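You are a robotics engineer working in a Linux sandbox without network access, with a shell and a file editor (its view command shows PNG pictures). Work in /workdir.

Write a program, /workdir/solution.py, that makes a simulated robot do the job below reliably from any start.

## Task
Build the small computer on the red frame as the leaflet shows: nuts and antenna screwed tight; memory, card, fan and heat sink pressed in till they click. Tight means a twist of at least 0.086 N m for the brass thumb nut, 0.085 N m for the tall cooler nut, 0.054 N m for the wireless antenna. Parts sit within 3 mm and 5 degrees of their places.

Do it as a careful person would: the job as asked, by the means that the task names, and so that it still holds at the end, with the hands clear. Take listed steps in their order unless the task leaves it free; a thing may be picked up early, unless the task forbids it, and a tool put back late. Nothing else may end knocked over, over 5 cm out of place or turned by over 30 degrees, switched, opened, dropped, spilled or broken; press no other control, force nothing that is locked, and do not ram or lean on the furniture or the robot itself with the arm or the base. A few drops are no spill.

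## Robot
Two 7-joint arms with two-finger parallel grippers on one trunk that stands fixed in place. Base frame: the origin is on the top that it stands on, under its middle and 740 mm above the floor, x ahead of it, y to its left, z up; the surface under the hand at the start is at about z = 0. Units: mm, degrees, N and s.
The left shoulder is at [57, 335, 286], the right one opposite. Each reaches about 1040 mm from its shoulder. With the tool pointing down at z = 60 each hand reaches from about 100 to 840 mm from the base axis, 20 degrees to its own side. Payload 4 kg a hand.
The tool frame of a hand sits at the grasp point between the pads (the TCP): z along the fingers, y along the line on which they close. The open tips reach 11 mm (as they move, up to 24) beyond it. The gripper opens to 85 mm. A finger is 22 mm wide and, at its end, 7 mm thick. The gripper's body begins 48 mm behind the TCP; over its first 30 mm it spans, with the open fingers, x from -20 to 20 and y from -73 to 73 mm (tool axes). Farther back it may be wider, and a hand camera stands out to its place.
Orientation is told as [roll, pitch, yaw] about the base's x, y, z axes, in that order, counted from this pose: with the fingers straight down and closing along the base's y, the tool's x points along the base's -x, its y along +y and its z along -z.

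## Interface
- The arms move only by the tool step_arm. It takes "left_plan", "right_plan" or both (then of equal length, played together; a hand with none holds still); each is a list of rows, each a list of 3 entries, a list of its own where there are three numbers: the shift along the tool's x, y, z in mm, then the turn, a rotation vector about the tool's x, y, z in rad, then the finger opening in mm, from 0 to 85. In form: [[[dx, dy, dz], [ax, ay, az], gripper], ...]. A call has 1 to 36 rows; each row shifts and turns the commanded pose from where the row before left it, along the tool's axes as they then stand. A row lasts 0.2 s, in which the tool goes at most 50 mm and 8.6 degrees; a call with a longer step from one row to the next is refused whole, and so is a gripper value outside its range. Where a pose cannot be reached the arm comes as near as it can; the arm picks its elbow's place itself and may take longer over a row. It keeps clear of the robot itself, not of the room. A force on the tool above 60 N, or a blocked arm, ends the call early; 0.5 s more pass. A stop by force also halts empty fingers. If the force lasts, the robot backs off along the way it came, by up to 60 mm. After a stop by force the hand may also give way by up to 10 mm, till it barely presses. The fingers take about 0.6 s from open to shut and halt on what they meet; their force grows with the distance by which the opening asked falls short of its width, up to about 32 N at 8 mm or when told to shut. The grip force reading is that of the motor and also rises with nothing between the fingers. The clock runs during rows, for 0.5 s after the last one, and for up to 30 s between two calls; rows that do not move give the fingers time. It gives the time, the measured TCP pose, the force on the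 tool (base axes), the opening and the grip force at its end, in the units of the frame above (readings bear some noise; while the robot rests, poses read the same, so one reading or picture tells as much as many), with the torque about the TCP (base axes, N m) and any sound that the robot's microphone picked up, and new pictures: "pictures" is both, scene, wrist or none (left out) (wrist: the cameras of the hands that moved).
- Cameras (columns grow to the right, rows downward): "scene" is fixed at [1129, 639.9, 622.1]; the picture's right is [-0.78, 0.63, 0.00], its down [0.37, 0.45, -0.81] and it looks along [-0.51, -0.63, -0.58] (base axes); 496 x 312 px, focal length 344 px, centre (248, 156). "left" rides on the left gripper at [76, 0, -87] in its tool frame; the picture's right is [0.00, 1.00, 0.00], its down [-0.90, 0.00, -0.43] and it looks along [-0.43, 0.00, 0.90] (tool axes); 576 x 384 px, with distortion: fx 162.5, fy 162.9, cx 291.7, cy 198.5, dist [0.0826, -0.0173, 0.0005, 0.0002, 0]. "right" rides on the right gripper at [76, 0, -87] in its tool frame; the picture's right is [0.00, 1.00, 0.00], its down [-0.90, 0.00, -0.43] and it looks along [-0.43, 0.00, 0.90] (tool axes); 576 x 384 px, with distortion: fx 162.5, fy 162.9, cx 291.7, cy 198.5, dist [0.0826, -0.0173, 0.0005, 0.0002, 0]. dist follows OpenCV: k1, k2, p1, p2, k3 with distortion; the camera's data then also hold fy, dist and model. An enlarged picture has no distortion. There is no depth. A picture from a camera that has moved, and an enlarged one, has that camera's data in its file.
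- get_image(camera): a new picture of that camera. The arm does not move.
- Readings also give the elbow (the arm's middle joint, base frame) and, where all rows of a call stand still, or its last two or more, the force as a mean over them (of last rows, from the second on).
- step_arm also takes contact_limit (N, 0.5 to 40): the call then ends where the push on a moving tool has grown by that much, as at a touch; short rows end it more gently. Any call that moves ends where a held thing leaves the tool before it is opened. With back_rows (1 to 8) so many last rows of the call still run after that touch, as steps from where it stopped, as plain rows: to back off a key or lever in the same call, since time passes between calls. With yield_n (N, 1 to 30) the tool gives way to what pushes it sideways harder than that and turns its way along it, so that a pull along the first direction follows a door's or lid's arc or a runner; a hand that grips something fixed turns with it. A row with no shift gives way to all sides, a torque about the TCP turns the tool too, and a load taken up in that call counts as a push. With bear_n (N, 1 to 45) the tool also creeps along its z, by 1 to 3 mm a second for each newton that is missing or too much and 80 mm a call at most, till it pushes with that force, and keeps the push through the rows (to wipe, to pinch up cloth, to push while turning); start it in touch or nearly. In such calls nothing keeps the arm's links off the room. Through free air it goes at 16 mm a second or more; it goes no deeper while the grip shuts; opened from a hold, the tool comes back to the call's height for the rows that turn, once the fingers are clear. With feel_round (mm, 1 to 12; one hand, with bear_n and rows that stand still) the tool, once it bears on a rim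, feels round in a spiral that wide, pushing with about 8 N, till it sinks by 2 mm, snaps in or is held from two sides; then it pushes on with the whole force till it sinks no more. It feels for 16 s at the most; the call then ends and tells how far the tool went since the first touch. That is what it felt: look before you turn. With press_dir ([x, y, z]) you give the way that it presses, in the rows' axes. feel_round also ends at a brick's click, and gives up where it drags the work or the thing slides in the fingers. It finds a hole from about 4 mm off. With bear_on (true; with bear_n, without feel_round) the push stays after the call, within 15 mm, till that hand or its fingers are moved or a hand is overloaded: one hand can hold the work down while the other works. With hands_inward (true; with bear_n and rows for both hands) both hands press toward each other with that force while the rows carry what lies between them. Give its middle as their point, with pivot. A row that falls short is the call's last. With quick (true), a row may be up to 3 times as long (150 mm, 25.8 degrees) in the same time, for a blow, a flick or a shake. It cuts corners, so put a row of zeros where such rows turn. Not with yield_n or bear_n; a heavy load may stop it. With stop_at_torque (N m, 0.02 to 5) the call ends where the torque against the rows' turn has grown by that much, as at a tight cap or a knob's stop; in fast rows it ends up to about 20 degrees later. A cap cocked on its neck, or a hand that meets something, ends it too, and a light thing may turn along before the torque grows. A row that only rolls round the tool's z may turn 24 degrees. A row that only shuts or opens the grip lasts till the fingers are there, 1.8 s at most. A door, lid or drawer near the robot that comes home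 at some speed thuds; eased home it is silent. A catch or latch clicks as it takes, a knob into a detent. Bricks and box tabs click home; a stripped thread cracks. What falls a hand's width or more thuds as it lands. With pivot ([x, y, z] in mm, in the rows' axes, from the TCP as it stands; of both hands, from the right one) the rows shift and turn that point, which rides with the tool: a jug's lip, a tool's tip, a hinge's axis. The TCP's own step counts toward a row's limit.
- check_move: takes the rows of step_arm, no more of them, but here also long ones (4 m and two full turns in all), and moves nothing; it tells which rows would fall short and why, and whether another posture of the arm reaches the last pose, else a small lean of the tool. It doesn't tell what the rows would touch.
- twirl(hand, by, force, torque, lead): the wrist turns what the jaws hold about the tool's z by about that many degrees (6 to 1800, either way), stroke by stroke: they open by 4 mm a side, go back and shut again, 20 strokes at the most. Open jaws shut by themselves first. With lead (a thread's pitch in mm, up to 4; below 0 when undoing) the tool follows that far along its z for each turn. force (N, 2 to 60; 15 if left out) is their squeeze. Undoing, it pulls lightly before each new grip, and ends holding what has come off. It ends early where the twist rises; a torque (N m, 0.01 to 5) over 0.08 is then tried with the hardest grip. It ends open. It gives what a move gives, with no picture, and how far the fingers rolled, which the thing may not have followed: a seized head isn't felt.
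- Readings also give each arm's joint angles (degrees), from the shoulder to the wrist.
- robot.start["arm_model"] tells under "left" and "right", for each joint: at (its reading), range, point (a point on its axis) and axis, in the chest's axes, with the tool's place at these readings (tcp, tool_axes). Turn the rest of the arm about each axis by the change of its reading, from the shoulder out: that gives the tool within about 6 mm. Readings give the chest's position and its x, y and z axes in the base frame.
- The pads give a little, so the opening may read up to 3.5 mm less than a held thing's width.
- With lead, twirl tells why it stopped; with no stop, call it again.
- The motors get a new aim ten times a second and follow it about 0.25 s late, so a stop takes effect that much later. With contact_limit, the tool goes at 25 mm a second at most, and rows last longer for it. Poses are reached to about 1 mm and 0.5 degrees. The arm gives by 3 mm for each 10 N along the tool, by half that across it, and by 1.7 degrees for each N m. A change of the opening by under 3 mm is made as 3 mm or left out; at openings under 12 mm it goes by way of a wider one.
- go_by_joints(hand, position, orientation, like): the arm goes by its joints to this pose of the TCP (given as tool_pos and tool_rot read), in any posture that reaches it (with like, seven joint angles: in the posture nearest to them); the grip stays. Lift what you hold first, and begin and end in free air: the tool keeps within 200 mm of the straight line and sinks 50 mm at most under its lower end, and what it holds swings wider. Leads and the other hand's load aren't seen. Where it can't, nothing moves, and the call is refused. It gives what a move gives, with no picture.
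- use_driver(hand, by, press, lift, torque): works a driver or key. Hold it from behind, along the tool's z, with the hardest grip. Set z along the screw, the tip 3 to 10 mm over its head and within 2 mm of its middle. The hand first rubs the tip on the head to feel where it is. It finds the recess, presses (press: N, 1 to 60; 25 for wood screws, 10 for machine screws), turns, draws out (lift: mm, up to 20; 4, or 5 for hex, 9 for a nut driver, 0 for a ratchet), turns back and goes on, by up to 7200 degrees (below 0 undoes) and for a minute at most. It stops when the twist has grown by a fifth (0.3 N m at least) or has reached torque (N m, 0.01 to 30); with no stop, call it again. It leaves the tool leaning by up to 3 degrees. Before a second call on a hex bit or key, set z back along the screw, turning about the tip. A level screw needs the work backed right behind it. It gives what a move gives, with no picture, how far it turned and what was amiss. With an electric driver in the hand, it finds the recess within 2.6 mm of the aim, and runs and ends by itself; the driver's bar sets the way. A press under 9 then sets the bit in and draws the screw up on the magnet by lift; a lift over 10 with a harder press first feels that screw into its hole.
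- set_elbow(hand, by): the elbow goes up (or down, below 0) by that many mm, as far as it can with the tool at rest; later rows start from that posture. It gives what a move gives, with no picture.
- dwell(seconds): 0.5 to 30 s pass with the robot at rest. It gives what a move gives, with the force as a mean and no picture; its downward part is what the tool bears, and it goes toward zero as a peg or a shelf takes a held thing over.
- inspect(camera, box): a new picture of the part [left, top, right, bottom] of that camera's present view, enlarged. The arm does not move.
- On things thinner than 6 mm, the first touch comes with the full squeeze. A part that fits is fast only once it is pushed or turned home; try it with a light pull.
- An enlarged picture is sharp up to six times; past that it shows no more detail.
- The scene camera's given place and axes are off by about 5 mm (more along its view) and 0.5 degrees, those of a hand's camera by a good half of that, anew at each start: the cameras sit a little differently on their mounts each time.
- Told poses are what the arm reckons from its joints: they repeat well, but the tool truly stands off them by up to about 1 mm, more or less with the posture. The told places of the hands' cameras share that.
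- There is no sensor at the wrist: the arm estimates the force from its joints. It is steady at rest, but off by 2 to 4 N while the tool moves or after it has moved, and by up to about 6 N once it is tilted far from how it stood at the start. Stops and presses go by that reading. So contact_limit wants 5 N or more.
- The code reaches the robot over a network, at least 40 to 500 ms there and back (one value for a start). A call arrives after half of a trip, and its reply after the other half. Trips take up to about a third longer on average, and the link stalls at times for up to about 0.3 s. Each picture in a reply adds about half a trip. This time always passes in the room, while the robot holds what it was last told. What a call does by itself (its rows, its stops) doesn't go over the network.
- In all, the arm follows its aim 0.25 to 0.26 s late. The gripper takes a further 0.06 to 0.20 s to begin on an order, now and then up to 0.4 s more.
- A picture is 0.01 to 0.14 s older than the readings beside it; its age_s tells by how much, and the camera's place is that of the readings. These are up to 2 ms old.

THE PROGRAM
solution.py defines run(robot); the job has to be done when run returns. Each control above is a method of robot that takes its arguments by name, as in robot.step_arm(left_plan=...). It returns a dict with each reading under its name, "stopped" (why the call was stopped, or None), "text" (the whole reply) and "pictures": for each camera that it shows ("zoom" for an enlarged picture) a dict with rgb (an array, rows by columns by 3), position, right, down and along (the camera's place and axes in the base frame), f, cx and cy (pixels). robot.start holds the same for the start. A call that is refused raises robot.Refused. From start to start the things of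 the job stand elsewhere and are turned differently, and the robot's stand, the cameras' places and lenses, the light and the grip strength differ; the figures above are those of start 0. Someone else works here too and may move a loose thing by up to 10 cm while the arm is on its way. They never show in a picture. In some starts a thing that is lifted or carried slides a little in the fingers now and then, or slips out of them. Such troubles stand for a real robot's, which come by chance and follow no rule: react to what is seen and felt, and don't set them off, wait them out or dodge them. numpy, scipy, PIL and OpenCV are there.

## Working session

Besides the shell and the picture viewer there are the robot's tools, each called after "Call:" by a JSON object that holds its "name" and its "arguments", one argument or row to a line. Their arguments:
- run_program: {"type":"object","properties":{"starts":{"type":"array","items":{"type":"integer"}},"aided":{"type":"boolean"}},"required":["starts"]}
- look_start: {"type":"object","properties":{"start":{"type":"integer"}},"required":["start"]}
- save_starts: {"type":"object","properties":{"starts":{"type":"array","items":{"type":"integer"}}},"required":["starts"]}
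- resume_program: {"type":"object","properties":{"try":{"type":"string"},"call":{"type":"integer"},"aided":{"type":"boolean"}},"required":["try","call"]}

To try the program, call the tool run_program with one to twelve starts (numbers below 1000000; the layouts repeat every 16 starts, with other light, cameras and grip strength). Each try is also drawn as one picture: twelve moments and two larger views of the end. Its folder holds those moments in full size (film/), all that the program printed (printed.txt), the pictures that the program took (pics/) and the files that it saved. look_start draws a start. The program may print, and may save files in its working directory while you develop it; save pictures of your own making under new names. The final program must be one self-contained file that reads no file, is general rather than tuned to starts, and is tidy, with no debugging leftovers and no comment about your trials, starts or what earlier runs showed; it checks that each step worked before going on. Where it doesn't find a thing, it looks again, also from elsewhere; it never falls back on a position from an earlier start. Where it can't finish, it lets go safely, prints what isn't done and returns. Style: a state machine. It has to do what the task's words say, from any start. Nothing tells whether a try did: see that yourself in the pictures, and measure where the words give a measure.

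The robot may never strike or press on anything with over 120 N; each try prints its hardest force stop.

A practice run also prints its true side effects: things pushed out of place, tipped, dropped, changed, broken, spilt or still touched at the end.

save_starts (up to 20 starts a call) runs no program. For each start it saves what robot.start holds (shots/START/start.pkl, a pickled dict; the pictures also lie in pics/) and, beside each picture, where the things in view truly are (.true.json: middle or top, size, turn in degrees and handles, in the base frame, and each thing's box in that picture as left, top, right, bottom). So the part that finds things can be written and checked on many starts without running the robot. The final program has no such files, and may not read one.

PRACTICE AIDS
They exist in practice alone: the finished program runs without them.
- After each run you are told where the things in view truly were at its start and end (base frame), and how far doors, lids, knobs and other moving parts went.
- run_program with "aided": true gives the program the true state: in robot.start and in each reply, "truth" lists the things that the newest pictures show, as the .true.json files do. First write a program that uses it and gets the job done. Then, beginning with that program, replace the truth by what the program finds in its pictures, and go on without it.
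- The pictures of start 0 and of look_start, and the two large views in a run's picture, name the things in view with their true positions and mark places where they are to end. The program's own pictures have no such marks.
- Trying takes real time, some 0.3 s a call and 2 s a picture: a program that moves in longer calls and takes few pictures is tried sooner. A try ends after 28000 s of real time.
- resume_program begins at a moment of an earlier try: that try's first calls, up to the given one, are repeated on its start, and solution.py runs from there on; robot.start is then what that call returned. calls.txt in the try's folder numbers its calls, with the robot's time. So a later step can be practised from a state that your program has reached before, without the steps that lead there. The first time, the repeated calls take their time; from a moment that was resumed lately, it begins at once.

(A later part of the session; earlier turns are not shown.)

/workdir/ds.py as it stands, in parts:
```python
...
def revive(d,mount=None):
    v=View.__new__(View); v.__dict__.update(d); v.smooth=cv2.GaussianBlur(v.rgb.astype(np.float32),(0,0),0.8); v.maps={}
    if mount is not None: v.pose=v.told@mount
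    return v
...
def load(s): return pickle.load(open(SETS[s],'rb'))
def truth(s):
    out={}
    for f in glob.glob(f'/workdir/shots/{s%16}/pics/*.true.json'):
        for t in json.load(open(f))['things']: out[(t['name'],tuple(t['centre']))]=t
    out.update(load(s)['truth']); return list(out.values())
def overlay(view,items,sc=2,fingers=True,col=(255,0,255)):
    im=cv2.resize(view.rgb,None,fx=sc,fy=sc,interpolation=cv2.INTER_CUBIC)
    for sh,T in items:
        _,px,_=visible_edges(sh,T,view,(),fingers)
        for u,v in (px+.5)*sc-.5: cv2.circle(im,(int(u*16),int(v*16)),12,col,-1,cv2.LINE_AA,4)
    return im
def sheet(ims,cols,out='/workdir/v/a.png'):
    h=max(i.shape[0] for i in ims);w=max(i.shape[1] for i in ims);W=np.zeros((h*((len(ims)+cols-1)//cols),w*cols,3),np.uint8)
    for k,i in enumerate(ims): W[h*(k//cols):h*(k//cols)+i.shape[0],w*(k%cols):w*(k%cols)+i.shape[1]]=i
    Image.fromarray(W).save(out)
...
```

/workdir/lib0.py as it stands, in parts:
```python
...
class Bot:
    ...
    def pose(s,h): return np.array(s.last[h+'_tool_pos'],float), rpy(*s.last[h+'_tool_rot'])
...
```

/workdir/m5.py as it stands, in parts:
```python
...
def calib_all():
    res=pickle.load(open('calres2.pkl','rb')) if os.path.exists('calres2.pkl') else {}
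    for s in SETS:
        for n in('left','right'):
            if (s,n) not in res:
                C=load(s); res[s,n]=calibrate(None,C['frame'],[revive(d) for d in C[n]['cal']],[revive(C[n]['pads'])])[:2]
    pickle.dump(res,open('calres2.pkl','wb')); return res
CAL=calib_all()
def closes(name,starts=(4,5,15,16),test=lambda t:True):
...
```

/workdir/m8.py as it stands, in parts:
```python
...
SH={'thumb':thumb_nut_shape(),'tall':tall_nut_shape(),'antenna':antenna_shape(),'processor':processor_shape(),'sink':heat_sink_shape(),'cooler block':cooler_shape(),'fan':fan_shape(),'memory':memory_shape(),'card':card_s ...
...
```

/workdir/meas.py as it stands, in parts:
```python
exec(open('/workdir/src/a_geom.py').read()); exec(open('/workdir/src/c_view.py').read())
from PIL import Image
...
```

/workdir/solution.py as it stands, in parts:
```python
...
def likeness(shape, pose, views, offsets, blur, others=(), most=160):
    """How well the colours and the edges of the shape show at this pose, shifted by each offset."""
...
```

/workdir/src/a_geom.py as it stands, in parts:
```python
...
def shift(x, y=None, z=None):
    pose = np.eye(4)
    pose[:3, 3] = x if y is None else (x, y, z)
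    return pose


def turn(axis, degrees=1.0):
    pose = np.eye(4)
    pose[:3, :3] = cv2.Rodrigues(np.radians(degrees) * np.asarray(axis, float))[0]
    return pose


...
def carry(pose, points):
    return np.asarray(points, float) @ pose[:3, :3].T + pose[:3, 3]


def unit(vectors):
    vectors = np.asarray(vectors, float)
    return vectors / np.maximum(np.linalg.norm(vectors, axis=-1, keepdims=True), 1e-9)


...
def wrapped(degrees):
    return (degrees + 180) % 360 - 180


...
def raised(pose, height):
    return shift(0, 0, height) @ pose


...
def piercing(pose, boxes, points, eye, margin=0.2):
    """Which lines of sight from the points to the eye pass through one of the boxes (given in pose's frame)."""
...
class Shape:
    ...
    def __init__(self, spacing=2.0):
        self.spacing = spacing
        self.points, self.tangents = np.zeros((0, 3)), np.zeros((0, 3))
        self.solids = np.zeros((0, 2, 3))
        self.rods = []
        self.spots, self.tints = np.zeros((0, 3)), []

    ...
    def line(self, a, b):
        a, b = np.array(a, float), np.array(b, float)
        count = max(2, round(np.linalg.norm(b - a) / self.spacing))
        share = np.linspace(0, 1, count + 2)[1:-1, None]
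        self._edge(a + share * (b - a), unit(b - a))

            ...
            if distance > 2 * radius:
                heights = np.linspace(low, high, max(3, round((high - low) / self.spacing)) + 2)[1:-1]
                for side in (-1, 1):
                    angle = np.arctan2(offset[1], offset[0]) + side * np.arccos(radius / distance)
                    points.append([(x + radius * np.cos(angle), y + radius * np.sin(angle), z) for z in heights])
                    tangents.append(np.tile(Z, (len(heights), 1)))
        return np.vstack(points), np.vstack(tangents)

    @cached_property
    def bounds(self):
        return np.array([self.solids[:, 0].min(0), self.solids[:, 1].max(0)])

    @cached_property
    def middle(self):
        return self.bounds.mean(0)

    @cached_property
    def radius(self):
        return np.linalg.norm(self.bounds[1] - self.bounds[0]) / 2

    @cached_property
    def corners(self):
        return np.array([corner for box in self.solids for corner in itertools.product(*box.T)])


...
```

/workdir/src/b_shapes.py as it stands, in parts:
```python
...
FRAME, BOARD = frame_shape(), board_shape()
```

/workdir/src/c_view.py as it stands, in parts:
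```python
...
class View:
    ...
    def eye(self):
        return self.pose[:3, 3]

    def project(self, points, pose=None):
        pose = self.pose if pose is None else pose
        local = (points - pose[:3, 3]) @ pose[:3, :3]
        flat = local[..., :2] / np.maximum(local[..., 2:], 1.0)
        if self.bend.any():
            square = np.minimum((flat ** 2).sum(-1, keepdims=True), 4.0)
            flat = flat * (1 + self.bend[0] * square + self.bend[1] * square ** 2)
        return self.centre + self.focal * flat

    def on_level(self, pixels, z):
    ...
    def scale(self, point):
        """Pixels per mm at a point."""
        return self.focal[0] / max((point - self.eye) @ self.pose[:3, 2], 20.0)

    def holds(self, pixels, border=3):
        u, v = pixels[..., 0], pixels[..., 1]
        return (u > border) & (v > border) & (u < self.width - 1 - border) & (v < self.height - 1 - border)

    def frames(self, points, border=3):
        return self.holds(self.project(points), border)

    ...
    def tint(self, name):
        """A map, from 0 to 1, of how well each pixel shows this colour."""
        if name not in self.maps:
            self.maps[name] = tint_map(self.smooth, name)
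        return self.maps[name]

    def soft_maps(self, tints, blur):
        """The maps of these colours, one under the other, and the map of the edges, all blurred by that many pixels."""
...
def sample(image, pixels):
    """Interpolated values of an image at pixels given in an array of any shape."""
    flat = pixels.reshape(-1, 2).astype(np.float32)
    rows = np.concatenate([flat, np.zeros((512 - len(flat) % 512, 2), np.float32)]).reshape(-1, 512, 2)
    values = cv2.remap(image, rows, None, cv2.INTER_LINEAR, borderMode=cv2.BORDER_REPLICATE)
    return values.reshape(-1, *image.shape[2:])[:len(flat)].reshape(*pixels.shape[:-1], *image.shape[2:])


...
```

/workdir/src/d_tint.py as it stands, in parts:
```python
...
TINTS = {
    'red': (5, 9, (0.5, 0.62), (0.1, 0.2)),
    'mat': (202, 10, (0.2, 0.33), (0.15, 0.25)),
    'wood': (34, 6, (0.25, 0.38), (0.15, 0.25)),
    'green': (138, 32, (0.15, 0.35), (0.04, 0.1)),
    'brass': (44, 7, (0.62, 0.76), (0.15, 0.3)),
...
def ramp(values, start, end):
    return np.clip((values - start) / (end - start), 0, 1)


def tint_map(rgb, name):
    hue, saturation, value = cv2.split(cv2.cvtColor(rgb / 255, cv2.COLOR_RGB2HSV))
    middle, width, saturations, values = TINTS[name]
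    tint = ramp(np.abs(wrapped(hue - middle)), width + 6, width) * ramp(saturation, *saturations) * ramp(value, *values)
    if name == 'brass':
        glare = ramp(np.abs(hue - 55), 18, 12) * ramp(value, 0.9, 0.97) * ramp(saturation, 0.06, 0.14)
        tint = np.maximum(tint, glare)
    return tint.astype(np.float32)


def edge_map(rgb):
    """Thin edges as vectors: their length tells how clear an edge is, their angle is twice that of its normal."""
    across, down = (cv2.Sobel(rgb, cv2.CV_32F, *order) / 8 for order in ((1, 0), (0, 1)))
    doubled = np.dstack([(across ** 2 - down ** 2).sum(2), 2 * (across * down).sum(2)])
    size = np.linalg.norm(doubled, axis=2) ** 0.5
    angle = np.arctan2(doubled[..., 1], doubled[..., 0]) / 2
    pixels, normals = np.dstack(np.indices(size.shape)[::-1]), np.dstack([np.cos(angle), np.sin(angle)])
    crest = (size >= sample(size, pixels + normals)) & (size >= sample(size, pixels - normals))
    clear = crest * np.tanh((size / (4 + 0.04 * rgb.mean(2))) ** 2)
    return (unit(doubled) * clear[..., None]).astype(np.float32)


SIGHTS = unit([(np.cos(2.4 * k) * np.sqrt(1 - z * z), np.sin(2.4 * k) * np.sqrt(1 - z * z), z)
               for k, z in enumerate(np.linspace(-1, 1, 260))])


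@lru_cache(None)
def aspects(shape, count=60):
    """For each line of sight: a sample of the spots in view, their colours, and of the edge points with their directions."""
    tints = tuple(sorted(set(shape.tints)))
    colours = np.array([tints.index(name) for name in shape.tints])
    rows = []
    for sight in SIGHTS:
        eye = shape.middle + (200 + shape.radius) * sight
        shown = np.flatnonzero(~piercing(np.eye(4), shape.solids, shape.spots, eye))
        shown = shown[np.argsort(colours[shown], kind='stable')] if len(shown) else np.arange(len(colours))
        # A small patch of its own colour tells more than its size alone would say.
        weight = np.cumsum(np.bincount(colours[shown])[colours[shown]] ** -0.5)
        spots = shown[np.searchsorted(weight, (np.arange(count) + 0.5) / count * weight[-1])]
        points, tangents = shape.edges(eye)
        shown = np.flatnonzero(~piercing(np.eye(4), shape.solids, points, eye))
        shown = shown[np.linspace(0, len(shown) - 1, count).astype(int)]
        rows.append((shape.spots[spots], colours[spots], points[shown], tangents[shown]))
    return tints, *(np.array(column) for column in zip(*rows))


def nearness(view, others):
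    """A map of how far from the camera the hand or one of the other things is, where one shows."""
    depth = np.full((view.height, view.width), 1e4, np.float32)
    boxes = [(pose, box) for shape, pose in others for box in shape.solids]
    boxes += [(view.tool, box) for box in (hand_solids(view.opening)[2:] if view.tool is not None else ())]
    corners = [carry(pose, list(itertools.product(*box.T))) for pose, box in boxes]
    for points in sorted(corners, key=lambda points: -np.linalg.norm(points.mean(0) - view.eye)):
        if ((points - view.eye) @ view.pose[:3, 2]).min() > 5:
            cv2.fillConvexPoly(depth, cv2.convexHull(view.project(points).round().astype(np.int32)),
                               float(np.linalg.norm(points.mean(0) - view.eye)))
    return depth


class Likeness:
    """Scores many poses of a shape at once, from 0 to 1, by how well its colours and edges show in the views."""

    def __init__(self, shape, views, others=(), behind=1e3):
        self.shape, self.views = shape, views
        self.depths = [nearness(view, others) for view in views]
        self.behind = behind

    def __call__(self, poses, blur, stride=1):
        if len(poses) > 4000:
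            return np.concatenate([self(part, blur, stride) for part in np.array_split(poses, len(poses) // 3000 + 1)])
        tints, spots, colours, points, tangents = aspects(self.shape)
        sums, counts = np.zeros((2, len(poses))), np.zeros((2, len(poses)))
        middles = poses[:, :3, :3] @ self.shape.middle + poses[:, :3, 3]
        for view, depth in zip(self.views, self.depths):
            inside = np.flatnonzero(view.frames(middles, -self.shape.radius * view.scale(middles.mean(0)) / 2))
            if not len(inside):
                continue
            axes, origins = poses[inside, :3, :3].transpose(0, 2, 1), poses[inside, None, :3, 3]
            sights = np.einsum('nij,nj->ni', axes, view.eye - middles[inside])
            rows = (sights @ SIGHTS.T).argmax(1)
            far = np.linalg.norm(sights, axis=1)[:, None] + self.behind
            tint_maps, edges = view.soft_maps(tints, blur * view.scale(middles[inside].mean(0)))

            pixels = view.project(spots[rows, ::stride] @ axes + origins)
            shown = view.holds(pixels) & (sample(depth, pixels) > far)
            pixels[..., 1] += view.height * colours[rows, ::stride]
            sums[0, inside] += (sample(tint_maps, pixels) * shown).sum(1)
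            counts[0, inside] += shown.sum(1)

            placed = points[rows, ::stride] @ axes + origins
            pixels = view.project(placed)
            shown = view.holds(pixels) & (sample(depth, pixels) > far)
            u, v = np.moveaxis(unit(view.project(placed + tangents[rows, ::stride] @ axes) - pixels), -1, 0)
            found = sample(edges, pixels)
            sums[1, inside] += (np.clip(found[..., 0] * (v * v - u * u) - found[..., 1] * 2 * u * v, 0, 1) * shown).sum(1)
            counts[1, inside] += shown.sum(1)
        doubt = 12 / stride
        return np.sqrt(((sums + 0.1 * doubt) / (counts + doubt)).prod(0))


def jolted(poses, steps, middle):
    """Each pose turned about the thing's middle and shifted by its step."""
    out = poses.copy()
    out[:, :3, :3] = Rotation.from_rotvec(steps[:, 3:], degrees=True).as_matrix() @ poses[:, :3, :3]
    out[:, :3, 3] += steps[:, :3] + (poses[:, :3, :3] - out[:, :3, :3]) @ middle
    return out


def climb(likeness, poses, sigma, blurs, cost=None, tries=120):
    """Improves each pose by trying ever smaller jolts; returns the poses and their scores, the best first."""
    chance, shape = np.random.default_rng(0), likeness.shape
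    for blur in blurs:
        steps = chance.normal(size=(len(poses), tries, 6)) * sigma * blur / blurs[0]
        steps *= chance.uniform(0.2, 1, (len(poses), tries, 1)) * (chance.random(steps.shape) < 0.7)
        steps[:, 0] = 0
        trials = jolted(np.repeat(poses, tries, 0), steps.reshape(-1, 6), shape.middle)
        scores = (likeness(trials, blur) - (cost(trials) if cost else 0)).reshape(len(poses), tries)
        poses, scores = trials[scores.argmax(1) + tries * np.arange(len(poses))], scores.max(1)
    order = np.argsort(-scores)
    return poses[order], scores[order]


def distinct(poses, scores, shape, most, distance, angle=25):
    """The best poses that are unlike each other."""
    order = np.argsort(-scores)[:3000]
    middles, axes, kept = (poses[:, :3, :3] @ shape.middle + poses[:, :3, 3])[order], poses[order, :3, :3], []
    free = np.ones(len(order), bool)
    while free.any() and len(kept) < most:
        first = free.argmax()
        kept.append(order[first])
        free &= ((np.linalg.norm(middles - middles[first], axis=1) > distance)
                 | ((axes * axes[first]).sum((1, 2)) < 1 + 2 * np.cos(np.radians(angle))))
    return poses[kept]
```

```bash
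cd /workdir && cat >> src/d_tint.py <<'E'


def sweep_views(likeness, stances, region, levels, turns):
    """Likely poses of a thing that rests in one of these stances, on one of these levels, anywhere in the region."""
    shape = likeness.shape
    pitch = float(np.clip(shape.radius / 8, 2.5, 10))
    grid = np.dstack(np.meshgrid(*(np.arange(low, high + pitch, pitch) for low, high in region), [0.0])).reshape(-1, 3)
    poses = []
    for stance, level in itertools.product(stances, levels):
        rested = shift(-carry(stance, shape.middle) * (1, 1, 0)) @ stance
        heights = carry(rested, shape.corners)[:, 2]
        rested, tops = raised(rested, level - heights.min()), grid + (level + np.ptp(heights)) * Z
        shows, seen = np.zeros(len(grid)), np.zeros(len(grid))
        for view, depth in zip(likeness.views, likeness.depths):
            pixels = view.project(tops)
            clear = view.holds(pixels) & (sample(depth, pixels) > np.linalg.norm(tops - view.eye, axis=1) + likeness.behind)
            maps = view.soft_maps(aspects(shape)[0], 1.5 * pitch * view.scale(tops.mean(0)))[0]
            shows += clear * sample(maps.reshape(-1, view.height, view.width).sum(0), pixels)
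            seen += clear
        spots = grid[shows > 0.3 * np.maximum(seen, 1)]
        whole = 360 / turns if abs(stance[2, 2]) > 0.9 else 360
        for yaw in np.arange(0, whole, min(np.degrees(1.4 * pitch / shape.radius), 20)):
            batch = np.tile(turn(Z, yaw) @ rested, (len(spots), 1, 1))
            batch[:, :3, 3] += spots
            poses.append(batch)
    poses = np.concatenate(poses)
    if not len(poses):
        return poses, np.zeros(0)
    poses = poses[np.argsort(-likeness(poses, 0.6 * pitch, stride=4))[:3000]]
    poses = distinct(poses, likeness(poses, 0.5 * pitch), shape, 16, 3 * pitch)

    def afloat(trials):
        lowest = (trials[:, 2, :3] @ shape.corners.T).min(1) + trials[:, 2, 3]
        return 0.02 * (np.maximum(min(levels) - 4 - lowest, 0) + np.maximum(lowest - max(levels) - 4, 0))

    spin = np.degrees(pitch / shape.radius)
    blurs = np.geomspace(0.5 * pitch, 0.7, 7)
    return climb(likeness, poses, np.array([pitch, pitch, pitch, 1.5 * spin, 1.5 * spin, spin]) * 0.7, blurs, afloat)
E
sed -i 's/grid = np.dstack(np.meshgrid(\(.*\), \[0.0\])).reshape(-1, 3)/grid = np.stack(np.meshgrid(\1, [0.0]), -1).reshape(-1, 3)/' src/d_tint.py
cat > t4.py <<'E'
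from m8 import *
UP=np.eye(4)
K={'mother':([UP],(26,),1,1),'power':([UP],(3,),2,1),'card':([UP,turn(Y,90),turn(Y,-90)],(3,),1,1),'drive':([UP,turn(Y,90)],(3,),2,2),'memory':([UP,turn(X,90),turn(X,-90)],(3,),1,2),
'cooler block':([UP],(3,),2,1),'fan':([UP],(3,),4,1),'processor':([UP],(3,16),1,1),'antenna':([UP,turn(X,90)],(3,),360,1),'tall':([UP,turn(X,90)],(3,),360,2),'sink':([UP],(3,),4,1),'thumb':([UP,turn(X,90)],(0,6),360,2)}
for s in [int(a) for a in sys.argv[1:]] or sorted(SETS):
    C=load(s); vs=[revive(d,CAL[s,n][0]) for n in('left','right') for d in C[n]['sv']]; f=CAL[s,'left'][1]; tr=truth(s)
    known=[(FRAME,f)]; region=((f[0,3]-262,f[0,3]+175),(f[1,3]-400,f[1,3]+520)); line=[]; t0=time.time()
    for k,(st,lv,turns,cnt) in K.items():
        sh=SH[k]; t1=time.time()
        P,sc=sweep_views(Likeness(sh,vs,known),st,region,lv,turns)
        got=[]
        for T,c in zip(P,sc):
            m=carry(T,sh.middle)
            if all(np.linalg.norm(m-g[0])>max(sh.radius*.5,14) for g in got): got.append((m,c,T))
        txt=''
        for i,(m,c,T) in enumerate(got[:cnt+1]):
            d=min(np.linalg.norm(m-t['centre']) for t in tr if k in t['name'])
            if i<cnt: known.append((sh,T)); txt+=' %.2f/%.0f%s'%(c,d,'!!' if d>8 else '')
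            else: txt+=' (%.2f)'%c
        line.append(k[:4]+txt)
    print(s,'%.0fs'%(time.time()-t0),'|'.join(line),flush=True)
E
export OMP_NUM_THREADS=1; (python3 t4.py 0 2 3 > /tmp/a.txt &  python3 t4.py 5 11 13 > /tmp/b.txt; wait); cat /tmp/a.txt /tmp/b.txt
```

```text
Traceback (most recent call last):
  File "/workdir/t4.py", line 1, in <module>
    from m8 import *
  File "/workdir/m8.py", line 1, in <module>
    from m5 import *
  File "/workdir/m5.py", line 10, in <module>
    CAL=calib_all()
  File "/workdir/m5.py", line 4, in calib_all
    res=pickle.load(open('calres2.pkl','rb')) if os.path.exists('calres2.pkl') else {}
        ~~~~~~~~~~~^^^^^^^^^^^^^^^^^^^^^^^^^^
EOFError: Ran out of input
Traceback (most recent call last):
  File "/workdir/t4.py", line 10, in <module>
    P,sc=sweep_views(Likeness(sh,vs,known),st,region,lv,turns)
         ~~~~~~~~~~~^^^^^^^^^^^^^^^^^^^^^^^^^^^^^^^^^^^^^^^^^^
  File "/workdir/src/d_tint.py", line 178, in sweep_views
    maps = view.soft_maps(aspects(shape)[0], 1.5 * pitch * view.scale(tops.mean(0)))[0]
                          ~~~~~~~^^^^^^^
  File "/workdir/src/d_tint.py", line 70, in aspects
    shown = shown[np.linspace(0, len(shown) - 1, count).astype(int)]
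            ~~~~~^^^^^^^^^^^^^^^^^^^^^^^^^^^^^^^^^^^^^^^^^^^^^^^^^^^
IndexError: index 0 is out of bounds for axis 0 with size 0
```

```bash
cd /workdir && python3 - <<'E'
s=open('src/d_tint.py').read()
s=s.replace("""        shown = np.flatnonzero(~piercing(np.eye(4), shape.solids, shape.spots, eye))
        shown = shown[np.argsort(colours[shown], kind='stable')] if len(shown) else np.arange(len(colours))
""","""        shown = unhidden(shape, shape.spots, eye)
        shown = shown[np.argsort(colours[shown], kind='stable')]
""").replace("shown = np.flatnonzero(~piercing(np.eye(4), shape.solids, points, eye))","shown = unhidden(shape, points, eye)")
s=s.replace("@lru_cache(None)\ndef aspects",'''def unhidden(shape, points, eye):
    """The numbers of the points that the shape doesn't hide; of all, if it hides them all."""
    hidden = piercing(np.eye(4), shape.solids, points, eye)
    return np.flatnonzero(~hidden | hidden.all())


@lru_cache(None)
def aspects''')
open('src/d_tint.py','w').write(s)
s=open('m5.py').read()
s=s.replace("[:2]\n    pickle.dump(res,open('calres2.pkl','wb')); return res","[:2]; pickle.dump(res,open('calres2.pkl','wb'))\n    return res")
open('m5.py','w').write(s)
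E
ls -la calres2.pkl; export OMP_NUM_THREADS=1; (python3 t4.py 0 2 3 > /tmp/a.txt &  python3 t4.py 5 11 13 > /tmp/b.txt; wait); cat /tmp/a.txt /tmp/b.txt
```

```text
-rw-r--r-- 1 agent agent 9973 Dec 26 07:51 calres2.pkl
0 49s moth 0.61/2|powe 0.77/1 (0.54)|card 0.59/1 (0.56)|driv 0.62/2 0.37/155!! (0.31)|memo 0.63/3 0.47/197!! (0.41)|cool 0.64/1 (0.38)|fan 0.78/1 (0.34)|proc 0.71/1 (0.49)|ante 0.47/239!! (0.47)|tall 0.60/1 0.58/2 (0.54)|sink 0.51/2|thum 0.48/2 0.38/184!! (0.35)
2 41s moth 0.62/1|powe 0.78/3 (0.50)|card 0.59/3 (0.47)|driv 0.59/2 0.40/316!! (0.33)|memo 0.40/160!! 0.40/188!! (0.39)|cool 0.65/1 (0.46)|fan 0.76/2 (0.43)|proc 0.66/2 (0.41)|ante 0.45/196!! (0.45)|tall 0.59/194!! 0.58/172!! (0.57)|sink 0.51/4 (0.26)|thum 0.48/2 0.33/396!! (0.31)
3 34s moth 0.63/4|powe 0.72/1 (0.44)|card 0.61/2 (0.44)|driv 0.62/7 0.57/2 (0.35)|memo 0.44/657!! 0.39/257!! (0.37)|cool 0.67/1 (0.45)|fan 0.77/1 (0.47)|proc 0.66/3 (0.42)|ante 0.44/608!! (0.44)|tall 0.65/1 0.64/2 (0.60)|sink 0.55/1|thum 0.58/4 0.53/3 (0.32)
5 53s moth 0.65/2|powe 0.76/1 (0.57)|card 0.65/1 (0.51)|driv 0.62/1 0.61/5 (0.35)|memo 0.67/2 0.37/134!! (0.37)|cool 0.66/2 (0.42)|fan 0.76/2 (0.46)|proc 0.71/1 (0.51)|ante 0.44/241!! (0.41)|tall 0.69/1 0.64/3 (0.61)|sink 0.54/7|thum 0.50/1 0.46/134!! (0.42)
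11 36s moth 0.62/2|powe 0.75/3 (0.59)|card 0.56/8 (0.46)|driv 0.61/2 0.60/4 (0.37)|memo 0.43/623!! 0.41/540!! (0.39)|cool 0.68/1 (0.44)|fan 0.80/2 (0.36)|proc 0.72/3 (0.42)|ante 0.47/187!! (0.45)|tall 0.67/3 0.57/116!! (0.54)|sink 0.59/1 (0.35)|thum 0.59/1 0.51/1 (0.31)
13 49s moth 0.58/3|powe 0.72/4 (0.59)|card 0.59/553!! (0.56)|driv 0.61/5 0.60/2 (0.38)|memo 0.61/5 0.38/157!! (0.33)|cool 0.63/3 (0.39)|fan 0.70/3 (0.37)|proc 0.62/4 (0.48)|ante 0.45/238!! (0.44)|tall 0.67/5 0.67/3 (0.57)|sink 0.59/4|thum 0.44/2 0.36/2 (0.32)
```

```bash
cd /workdir && cat > t5.py <<'E'
from m8 import *
ims=[]
for s,n,i in((13,'left',1),(13,'left',2),(13,'right',1)):
    v=revive(load(s)[n]['sv'][i],CAL[s,n][0]); e=np.linalg.norm(edge_map(v.smooth),axis=2)
    bg=np.maximum(v.tint('mat'),v.tint('wood'))
    ims+=[v.rgb,np.dstack([e*255]*3).astype(np.uint8),(np.dstack([v.tint('brass'),bg*.5,v.tint('black')])*255).astype(np.uint8)]
sheet(ims,3)
E
python3 t5.py
```

```text
(no output)
```

View /workdir/v/a.png

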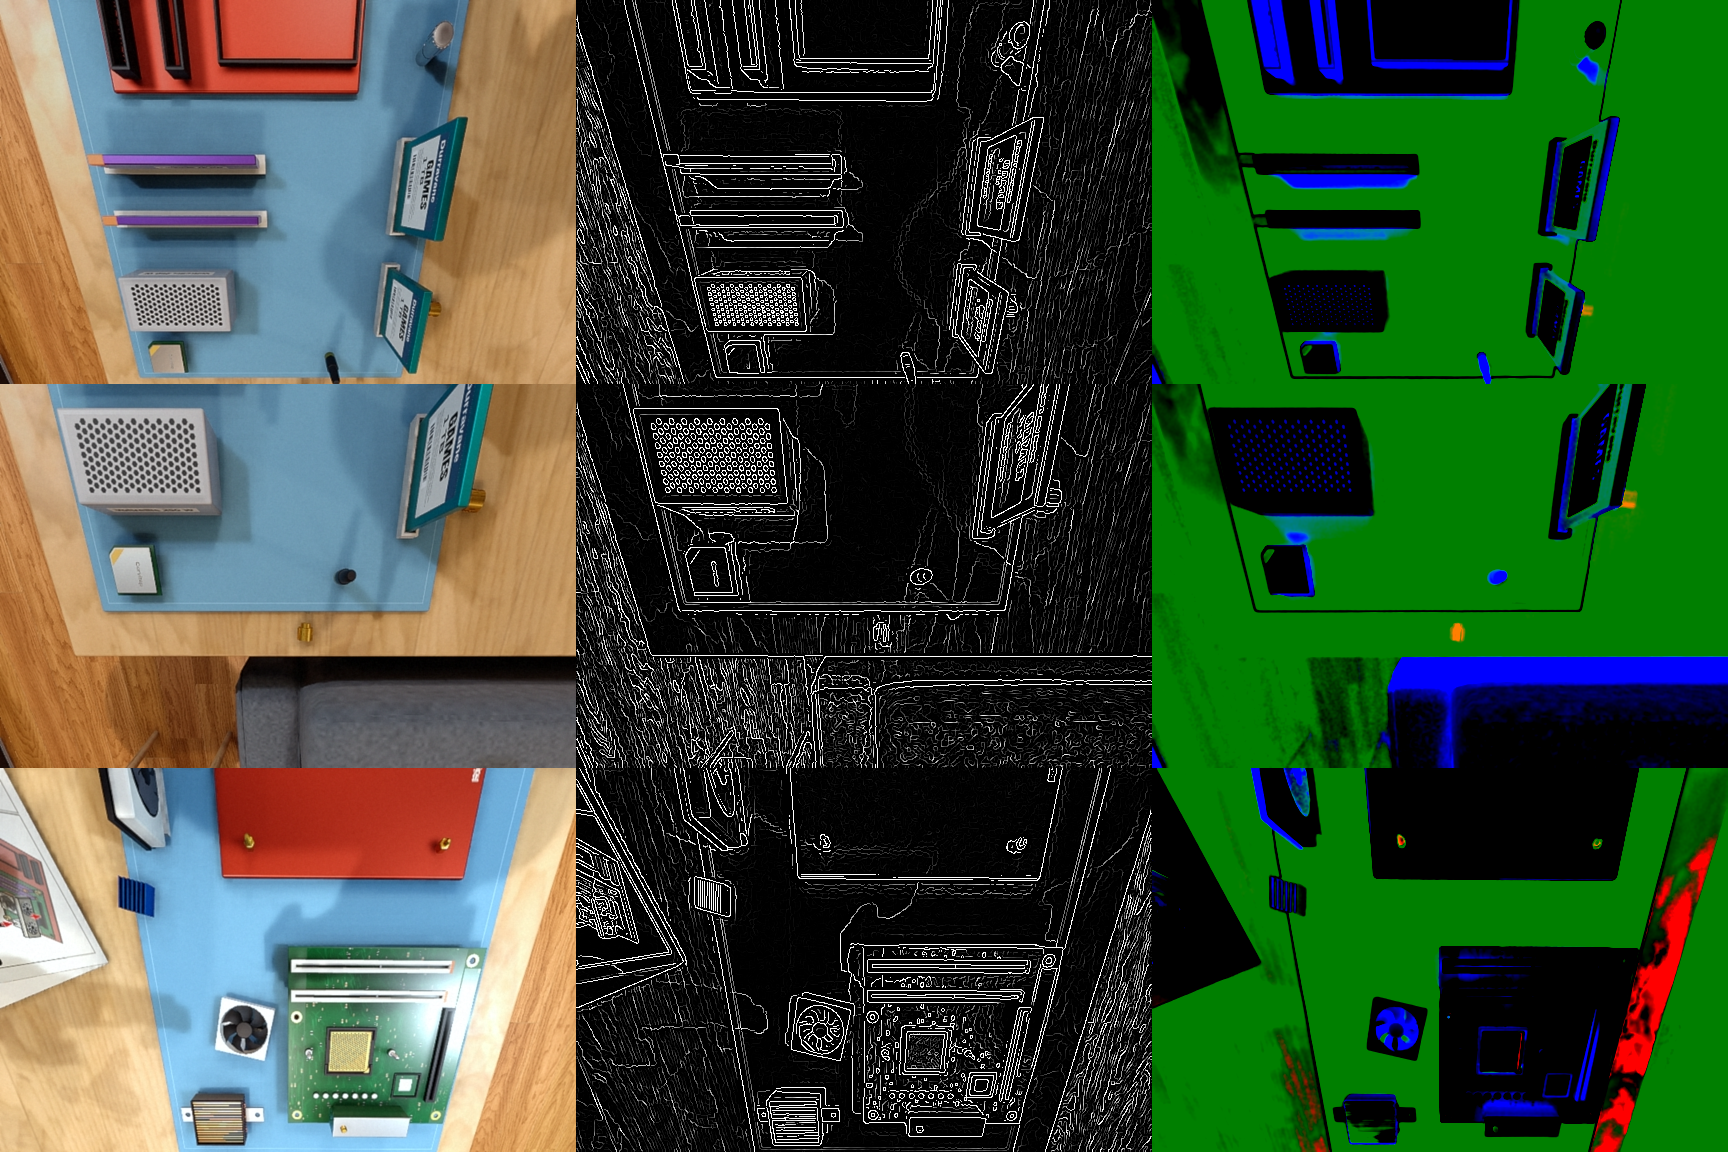

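```bash
cd /workdir && python3 - <<'E'
s=open('src/d_tint.py').read()
a=s.index("def tint_map"); b=s.index("def edge_map")
s=s[:a]+'''def tint_map(hsv, name):
    if name == 'ground':
        return np.maximum(tint_map(hsv, 'mat') * (1 - tint_map(hsv, 'blue')), tint_map(hsv, 'wood') * (1 - tint_map(hsv, 'brass')))
    hue, saturation, value = hsv
    middle, width, saturations, values = TINTS[name]
    tint = ramp(np.abs(wrapped(hue - middle)), width + 6, width) * ramp(saturation, *saturations) * ramp(value, *values)
    if name == 'brass':
        glare = ramp(np.abs(hue - 58), 12, 7) * ramp(value, 0.9, 0.97) * ramp(saturation, 0.06, 0.14)
        tint = np.maximum(tint, glare)
    return tint.astype(np.float32)


'''+s[b:]
s=s.replace("np.tanh((size / (4 + 0.04 * rgb.mean(2))) ** 2)","np.tanh((size / (4 + 0.065 * rgb.mean(2))) ** 2)")
a=s.index("SIGHTS = "); b=s.index("def nearness")
s=s[:a]+'''SIGHTS = unit([(np.cos(2.4 * k) * np.sqrt(1 - z * z), np.sin(2.4 * k) * np.sqrt(1 - z * z), z)
               for k, z in enumerate(np.linspace(-1, 1, 260))])
SAMPLES = 48


def spread(chosen, weights=None):
    """The numbers of SAMPLES items, evenly drawn from the chosen ones (from all, if none is chosen)."""
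    numbers = np.flatnonzero(chosen | ~chosen.any())
    total = np.cumsum(np.ones(len(numbers)) if weights is None else weights[numbers])
    return numbers[np.searchsorted(total, (np.arange(SAMPLES) + 0.5) / SAMPLES * total[-1])]


@lru_cache(None)
def aspect(shape, number):
    """What shows of a shape along one line of sight: spots and their colours, edge points and their
    directions, points of the outline and the ways out from them."""
    eye, here = shape.middle + (200 + shape.radius) * SIGHTS[number], np.eye(4)
    colours = np.array([shape.palette.index(name) for name in shape.tints])
    order = np.argsort(colours, kind='stable')
    spots, colours = shape.spots[order], colours[order]
    shown = ~piercing(here, shape.solids, spots, eye)
    # A small patch of its own colour tells more than its size alone would say.
    painted = spread(shown, (np.bincount(colours, shown)[colours] + 1) ** -0.5)
    points, tangents = (values[::1 + len(shape.points) // 400] for values in shape.edges(eye))
    shown = ~piercing(here, shape.solids, points, eye)
    rims, ways = np.vstack([points, points]), unit(np.cross(np.vstack([tangents, -tangents]), SIGHTS[number]))
    outside = np.tile(shown, 2)
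    for out in (1.5, 4):
        outside[outside] = ~piercing(here, shape.solids, eye + 3 * (rims + out * ways - eye)[outside], eye)
    edge, rim = spread(shown), spread(outside)
    return np.float32([spots[painted], points[edge], tangents[edge], rims[rim], ways[rim]]), colours[painted]


'''+s[b:]
a=s.index("    def __call__"); b=s.index("def jolted")
s=s[:a]+'''    def __call__(self, poses, blur, stride=1):
        if len(poses) > 4000:
            return np.concatenate([self(part, blur, stride) for part in np.array_split(poses, len(poses) // 3000 + 1)])
        shape, tints = self.shape, len(self.shape.palette)
        sums, counts = np.zeros((2, tints + 2, len(poses)))
        middles = poses[:, :3, :3] @ shape.middle + poses[:, :3, 3]
        for view, depth in zip(self.views, self.depths):
            inside = np.flatnonzero(view.frames(middles, -0.4 * shape.radius * view.scale(middles.mean(0))))
            if not len(inside):
                continue
            axes, origins = np.float32(poses[inside, :3, :3].transpose(0, 2, 1)), np.float32(poses[inside, None, :3, 3])
            sights = np.einsum('nij,nj->ni', axes, view.eye - middles[inside])
            numbers, rows = np.unique((sights @ SIGHTS.T).argmax(1), return_inverse=True)
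            places, colours = (np.array(column)[..., ::stride, :] if k == 0 else np.array(column)[rows, ::stride]
                               for k, column in enumerate(zip(*(aspect(shape, number) for number in numbers))))
            spots, points, tangents, rims, ways = places.swapaxes(0, 1)
            pixels = view.project(np.stack([spots, points, points + tangents, rims + (1.5 + blur) * ways])[:, rows] @ axes + origins)
            shown = view.holds(pixels) & (sample(depth, pixels) > np.linalg.norm(sights, axis=1)[:, None] + self.behind)
            tint_maps, edges = view.soft_maps(shape.palette + (self.ground,), blur * view.scale(middles[inside].mean(0)))
            u, v = np.moveaxis(unit(pixels[2] - pixels[1]), -1, 0)
            found = sample(edges, pixels[1])
            pixels[0, ..., 1] += view.height * colours
            pixels[3, ..., 1] += view.height * tints
            painted = sample(tint_maps, pixels[0])
            terms = [(painted, shown[0] & (colours == k)) for k in range(tints)]
            terms += [(np.clip(found[..., 0] * (v * v - u * u) - found[..., 1] * 2 * u * v, 0, 1), shown[1]),
                      (sample(tint_maps, pixels[3]), shown[3])]
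            for k, (values, valid) in enumerate(terms):
                sums[k, inside] += (values * valid).sum(1) * stride
                counts[k, inside] += valid.sum(1) * stride
        logs = np.log(0.08 + 0.92 * (sums + 0.3) / (counts + 1))
        colour = ((logs * counts)[:tints].sum(0) - 12) / (counts[:tints].sum(0) + 6)
        return np.exp(0.45 * colour + 0.3 * logs[-2] + 0.25 * logs[-1]) * (1 - 0.5 * np.exp(-counts[-2] / 20))


'''+s[b:]
s=s.replace("""    def __init__(self, shape, views, others=(), behind=1e3):
        self.shape, self.views = shape, views
""","""    def __init__(self, shape, views, others=(), behind=1e3, ground='ground'):
        self.shape, self.views, self.ground = shape, views, ground
""")
a=s.index("def distinct"); b=s.index("def sweep_views")
s=s[:a]+'''def distinct(poses, scores, shape, distance, places=6, each=4):
    """The best poses that are unlike each other: a few at each of a few places."""
    order = np.argsort(-scores)
    middles, axes, kept = (poses[:, :3, :3] @ shape.middle + poses[:, :3, 3])[order], poses[order, :3, :3], []
    free = np.ones(len(order), bool)
    while free.any() and len(kept) < places * each:
        first = free.argmax()
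        kept.append(first)
        away = np.linalg.norm(middles - middles[first], axis=1)
        free &= (away > distance) | ((axes * axes[first]).sum((1, 2)) < 1 + 2 * np.cos(np.radians(25)))
        if (away[kept] < 2 * distance).sum() >= each:
            free &= away > 2 * distance
    return poses[order[kept]]


'''+s[b:]
s=s.replace("""            maps = view.soft_maps(aspects(shape)[0], 1.5 * pitch * view.scale(tops.mean(0)))[0]
            shows += clear * sample(maps.reshape(-1, view.height, view.width).sum(0), pixels)
""","""            maps = view.soft_maps(shape.palette + ('ground',), pitch * view.scale(tops.mean(0)))[0].reshape(-1, *depth.shape)
            shows += clear * sample(np.minimum(maps[:-1].sum(0), 1 - maps[-1]), pixels)
""")
s=s.replace("distinct(poses, likeness(poses, 0.5 * pitch), shape, 16, 3 * pitch)","distinct(poses, likeness(poses, 0.5 * pitch), shape, 2 * pitch)")
s=s.replace("pitch = float(np.clip(shape.radius / 8, 2.5, 10))","pitch = float(np.clip(np.sqrt(shape.radius * np.ptp(shape.bounds, axis=0).min()) / 4.5, 2.5, 10))")
s=s.replace("def climb(likeness, poses, sigma, blurs, cost=None, tries=120)","def climb(likeness, poses, sigma, blurs, cost=None, tries=80)")
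open('src/d_tint.py','w').write(s)
s=open('src/c_view.py').read()
s=s.replace("tint_map(self.smooth, name)","tint_map(cv2.split(cv2.cvtColor(self.smooth / 255, cv2.COLOR_RGB2HSV)), name)")
s=s.replace("""        local = (points - pose[:3, 3]) @ pose[:3, :3]
        flat = local[..., :2] / np.maximum(local[..., 2:], 1.0)
        if self.bend.any():
            square = np.minimum((flat ** 2).sum(-1, keepdims=True), 4.0)
            flat = flat * (1 + self.bend[0] * square + self.bend[1] * square ** 2)
        return self.centre + self.focal * flat
""","""        x, y, z = pose[:3, :3].T.astype(points.dtype) @ points.reshape(-1, 3).T - (pose[:3, 3] @ pose[:3, :3]).astype(points.dtype)[:, None]
        flat = np.array([x, y]) / np.maximum(z, 1)
        if self.bend.any():
            square = np.minimum((flat ** 2).sum(0), 4)
            flat = flat * (1 + self.bend[0] * square + self.bend[1] * square ** 2)
        flat *= self.focal[:, None].astype(flat.dtype)
        flat += self.centre[:, None].astype(flat.dtype)
        return flat.T.reshape(*points.shape[:-1], 2)
""")
open('src/c_view.py','w').write(s)
s=open('src/a_geom.py').read()
s=s.replace("""    @cached_property
    def radius""","""    @cached_property
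    def palette(self):
        return tuple(sorted(set(self.tints)))

    @cached_property
    def radius""")
open('src/a_geom.py','w').write(s)
E
export OMP_NUM_THREADS=1 OPENBLAS_NUM_THREADS=1; (python3 t4.py 0 2 3 > /tmp/a.txt &  python3 t4.py 5 11 13 > /tmp/b.txt; wait); cat /tmp/a.txt /tmp/b.txt
```

```text
0 35s moth 0.69/2 (0.39)|powe 0.83/0 (0.56)|card 0.71/4 (0.53)|driv 0.67/4 0.65/3 (0.38)|memo 0.66/1 0.61/5 (0.54)|cool 0.77/1 (0.56)|fan 0.84/1 (0.43)|proc 0.77/1 (0.60)|ante 0.48/224!! (0.48)|tall 0.72/0 0.72/1 (0.70)|sink 0.64/2|thum 0.56/1 0.47/1 (0.34)
2 35s moth 0.67/2 (0.40)|powe 0.81/3 (0.55)|card 0.63/2 (0.55)|driv 0.64/2 0.57/3 (0.38)|memo 0.71/2 0.60/8 (0.56)|cool 0.76/2 (0.54)|fan 0.79/2 (0.50)|proc 0.71/2 (0.56)|ante 0.50/616!! (0.49)|tall 0.64/3 0.60/105!! (0.59)|sink 0.66/5 (0.40)|thum 0.49/3 0.47/2 (0.41)
3 28s moth 0.69/2 (0.42)|powe 0.77/1 (0.55)|card 0.65/5 (0.48)|driv 0.67/3 0.64/2 (0.44)|memo 0.68/5 0.65/1 (0.54)|cool 0.80/1 (0.57)|fan 0.79/2 (0.51)|proc 0.74/1 (0.42)|ante 0.54/616!! (0.51)|tall 0.77/1 0.75/1 (0.69)|sink 0.68/2|thum 0.64/2 0.64/4 (0.37)
5 37s moth 0.68/2 (0.42)|powe 0.83/1 (0.60)|card 0.64/3 (0.53)|driv 0.69/5 0.66/1 (0.42)|memo 0.66/4 0.63/0 (0.53)|cool 0.78/1 (0.58)|fan 0.81/2 (0.49)|proc 0.76/1 (0.49)|ante 0.48/172!! (0.46)|tall 0.79/1 0.75/2 (0.66)|sink 0.67/2 (0.30)|thum 0.59/1 0.57/1 (0.35)
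11 31s moth 0.68/1 (0.41)|powe 0.81/3 (0.57)|card 0.69/6 (0.53)|driv 0.67/4 0.65/3 (0.42)|memo 0.65/2 0.60/7 (0.53)|cool 0.80/1 (0.62)|fan 0.84/2 (0.47)|proc 0.77/2 (0.61)|ante 0.54/176!! (0.50)|tall 0.75/3 0.66/179!! (0.61)|sink 0.69/5|thum 0.68/6 0.61/2 (0.33)
13 39s moth 0.64/3 (0.39)|powe 0.79/4 (0.58)|card 0.67/5 (0.53)|driv 0.67/6 0.66/4 (0.41)|memo 0.60/5 0.55/5 (0.52)|cool 0.72/2 (0.52)|fan 0.77/3 (0.43)|proc 0.61/4 (0.50)|ante 0.52/5 (0.47)|tall 0.77/2 0.74/5 (0.64)|sink 0.69/4|thum 0.51/2 0.49/4 (0.38)
```

```bash
cd /workdir && cat > t5.py <<'E'
from m8 import *
import cProfile,pstats
for s in (0,2,3,5,11):
    C=load(s); vs=[revive(d,CAL[s,n][0]) for n in('left','right') for d in C[n]['sv']]; f=CAL[s,'left'][1]
    t=[t for t in truth(s) if 'antenna' in t['name']][0]; sh=SH['antenna']
    L=Likeness(sh,vs,[(FRAME,f)]); T=shift(*t['centre'][:2],6)
    print(s,[L(T[None],b).round(2) for b in (2,1,.7)],climb(L,T[None],np.array([2,2,2,2,2,1]),[2,1.5,1,.7,.7])[1], [(Likeness(sh,[v])(T[None],.7).round(2)) for v in vs[:3]])
region=((f[0,3]-262,f[0,3]+175),(f[1,3]-400,f[1,3]+520))
pr=cProfile.Profile(); pr.enable()
for k in ('antenna','card'): sweep_views(Likeness(SH[k],vs,[(FRAME,f)]),[np.eye(4),turn(X,90)],region,(3,),360)
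pr.disable(); pstats.Stats(pr).sort_stats('tottime').print_stats(8)
sheet([overlay(v,[(sh,T)],3)[y:y+400,x:x+400] for v in vs[1:3] for x,y in [np.clip((v.project(carry(T,sh.middle))*3-200).astype(int),0,None)]],2)
E
python3 t5.py | grep -v '^$'
```

```text
0 [array([0.56]), array([0.55]), array([0.52])] [0.53] [array([0.12]), array([0.47]), array([0.5])]
2 [array([0.56]), array([0.53]), array([0.49])] [0.58] [array([0.12]), array([0.46]), array([0.45])]
3 [array([0.55]), array([0.52]), array([0.49])] [0.54] [array([0.12]), array([0.39]), array([0.5])]
5 [array([0.57]), array([0.55]), array([0.52])] [0.54] [array([0.12]), array([0.46]), array([0.5])]
11 [array([0.54]), array([0.51]), array([0.47])] [0.53] [array([0.12]), array([0.47]), array([0.41])]
         338075 function calls (338007 primitive calls) in 8.187 seconds
   Ordered by: internal time
   List reduced from 219 to 8 due to restriction <8>
   ncalls  tottime  percall  cumtime  percall filename:lineno(function)
      317    2.109    0.007    2.109    0.007 {GaussianBlur}
    69/18    1.579    0.023    5.516    0.306 /workdir/src/d_tint.py:107(__call__)
     1636    0.889    0.001    0.889    0.001 {remap}
     1481    0.631    0.000    0.812    0.001 /workdir/src/c_view.py:26(project)
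    11957    0.543    0.000    0.543    0.000 {method 'reduce' of 'numpy.ufunc' objects}
     1636    0.380    0.000    1.371    0.001 /workdir/src/c_view.py:83(sample)
        2    0.180    0.090    8.081    4.040 /workdir/src/d_tint.py:179(sweep_views)
      732    0.132    0.000    0.368    0.001 /workdir/src/a_geom.py:91(piercing)
```

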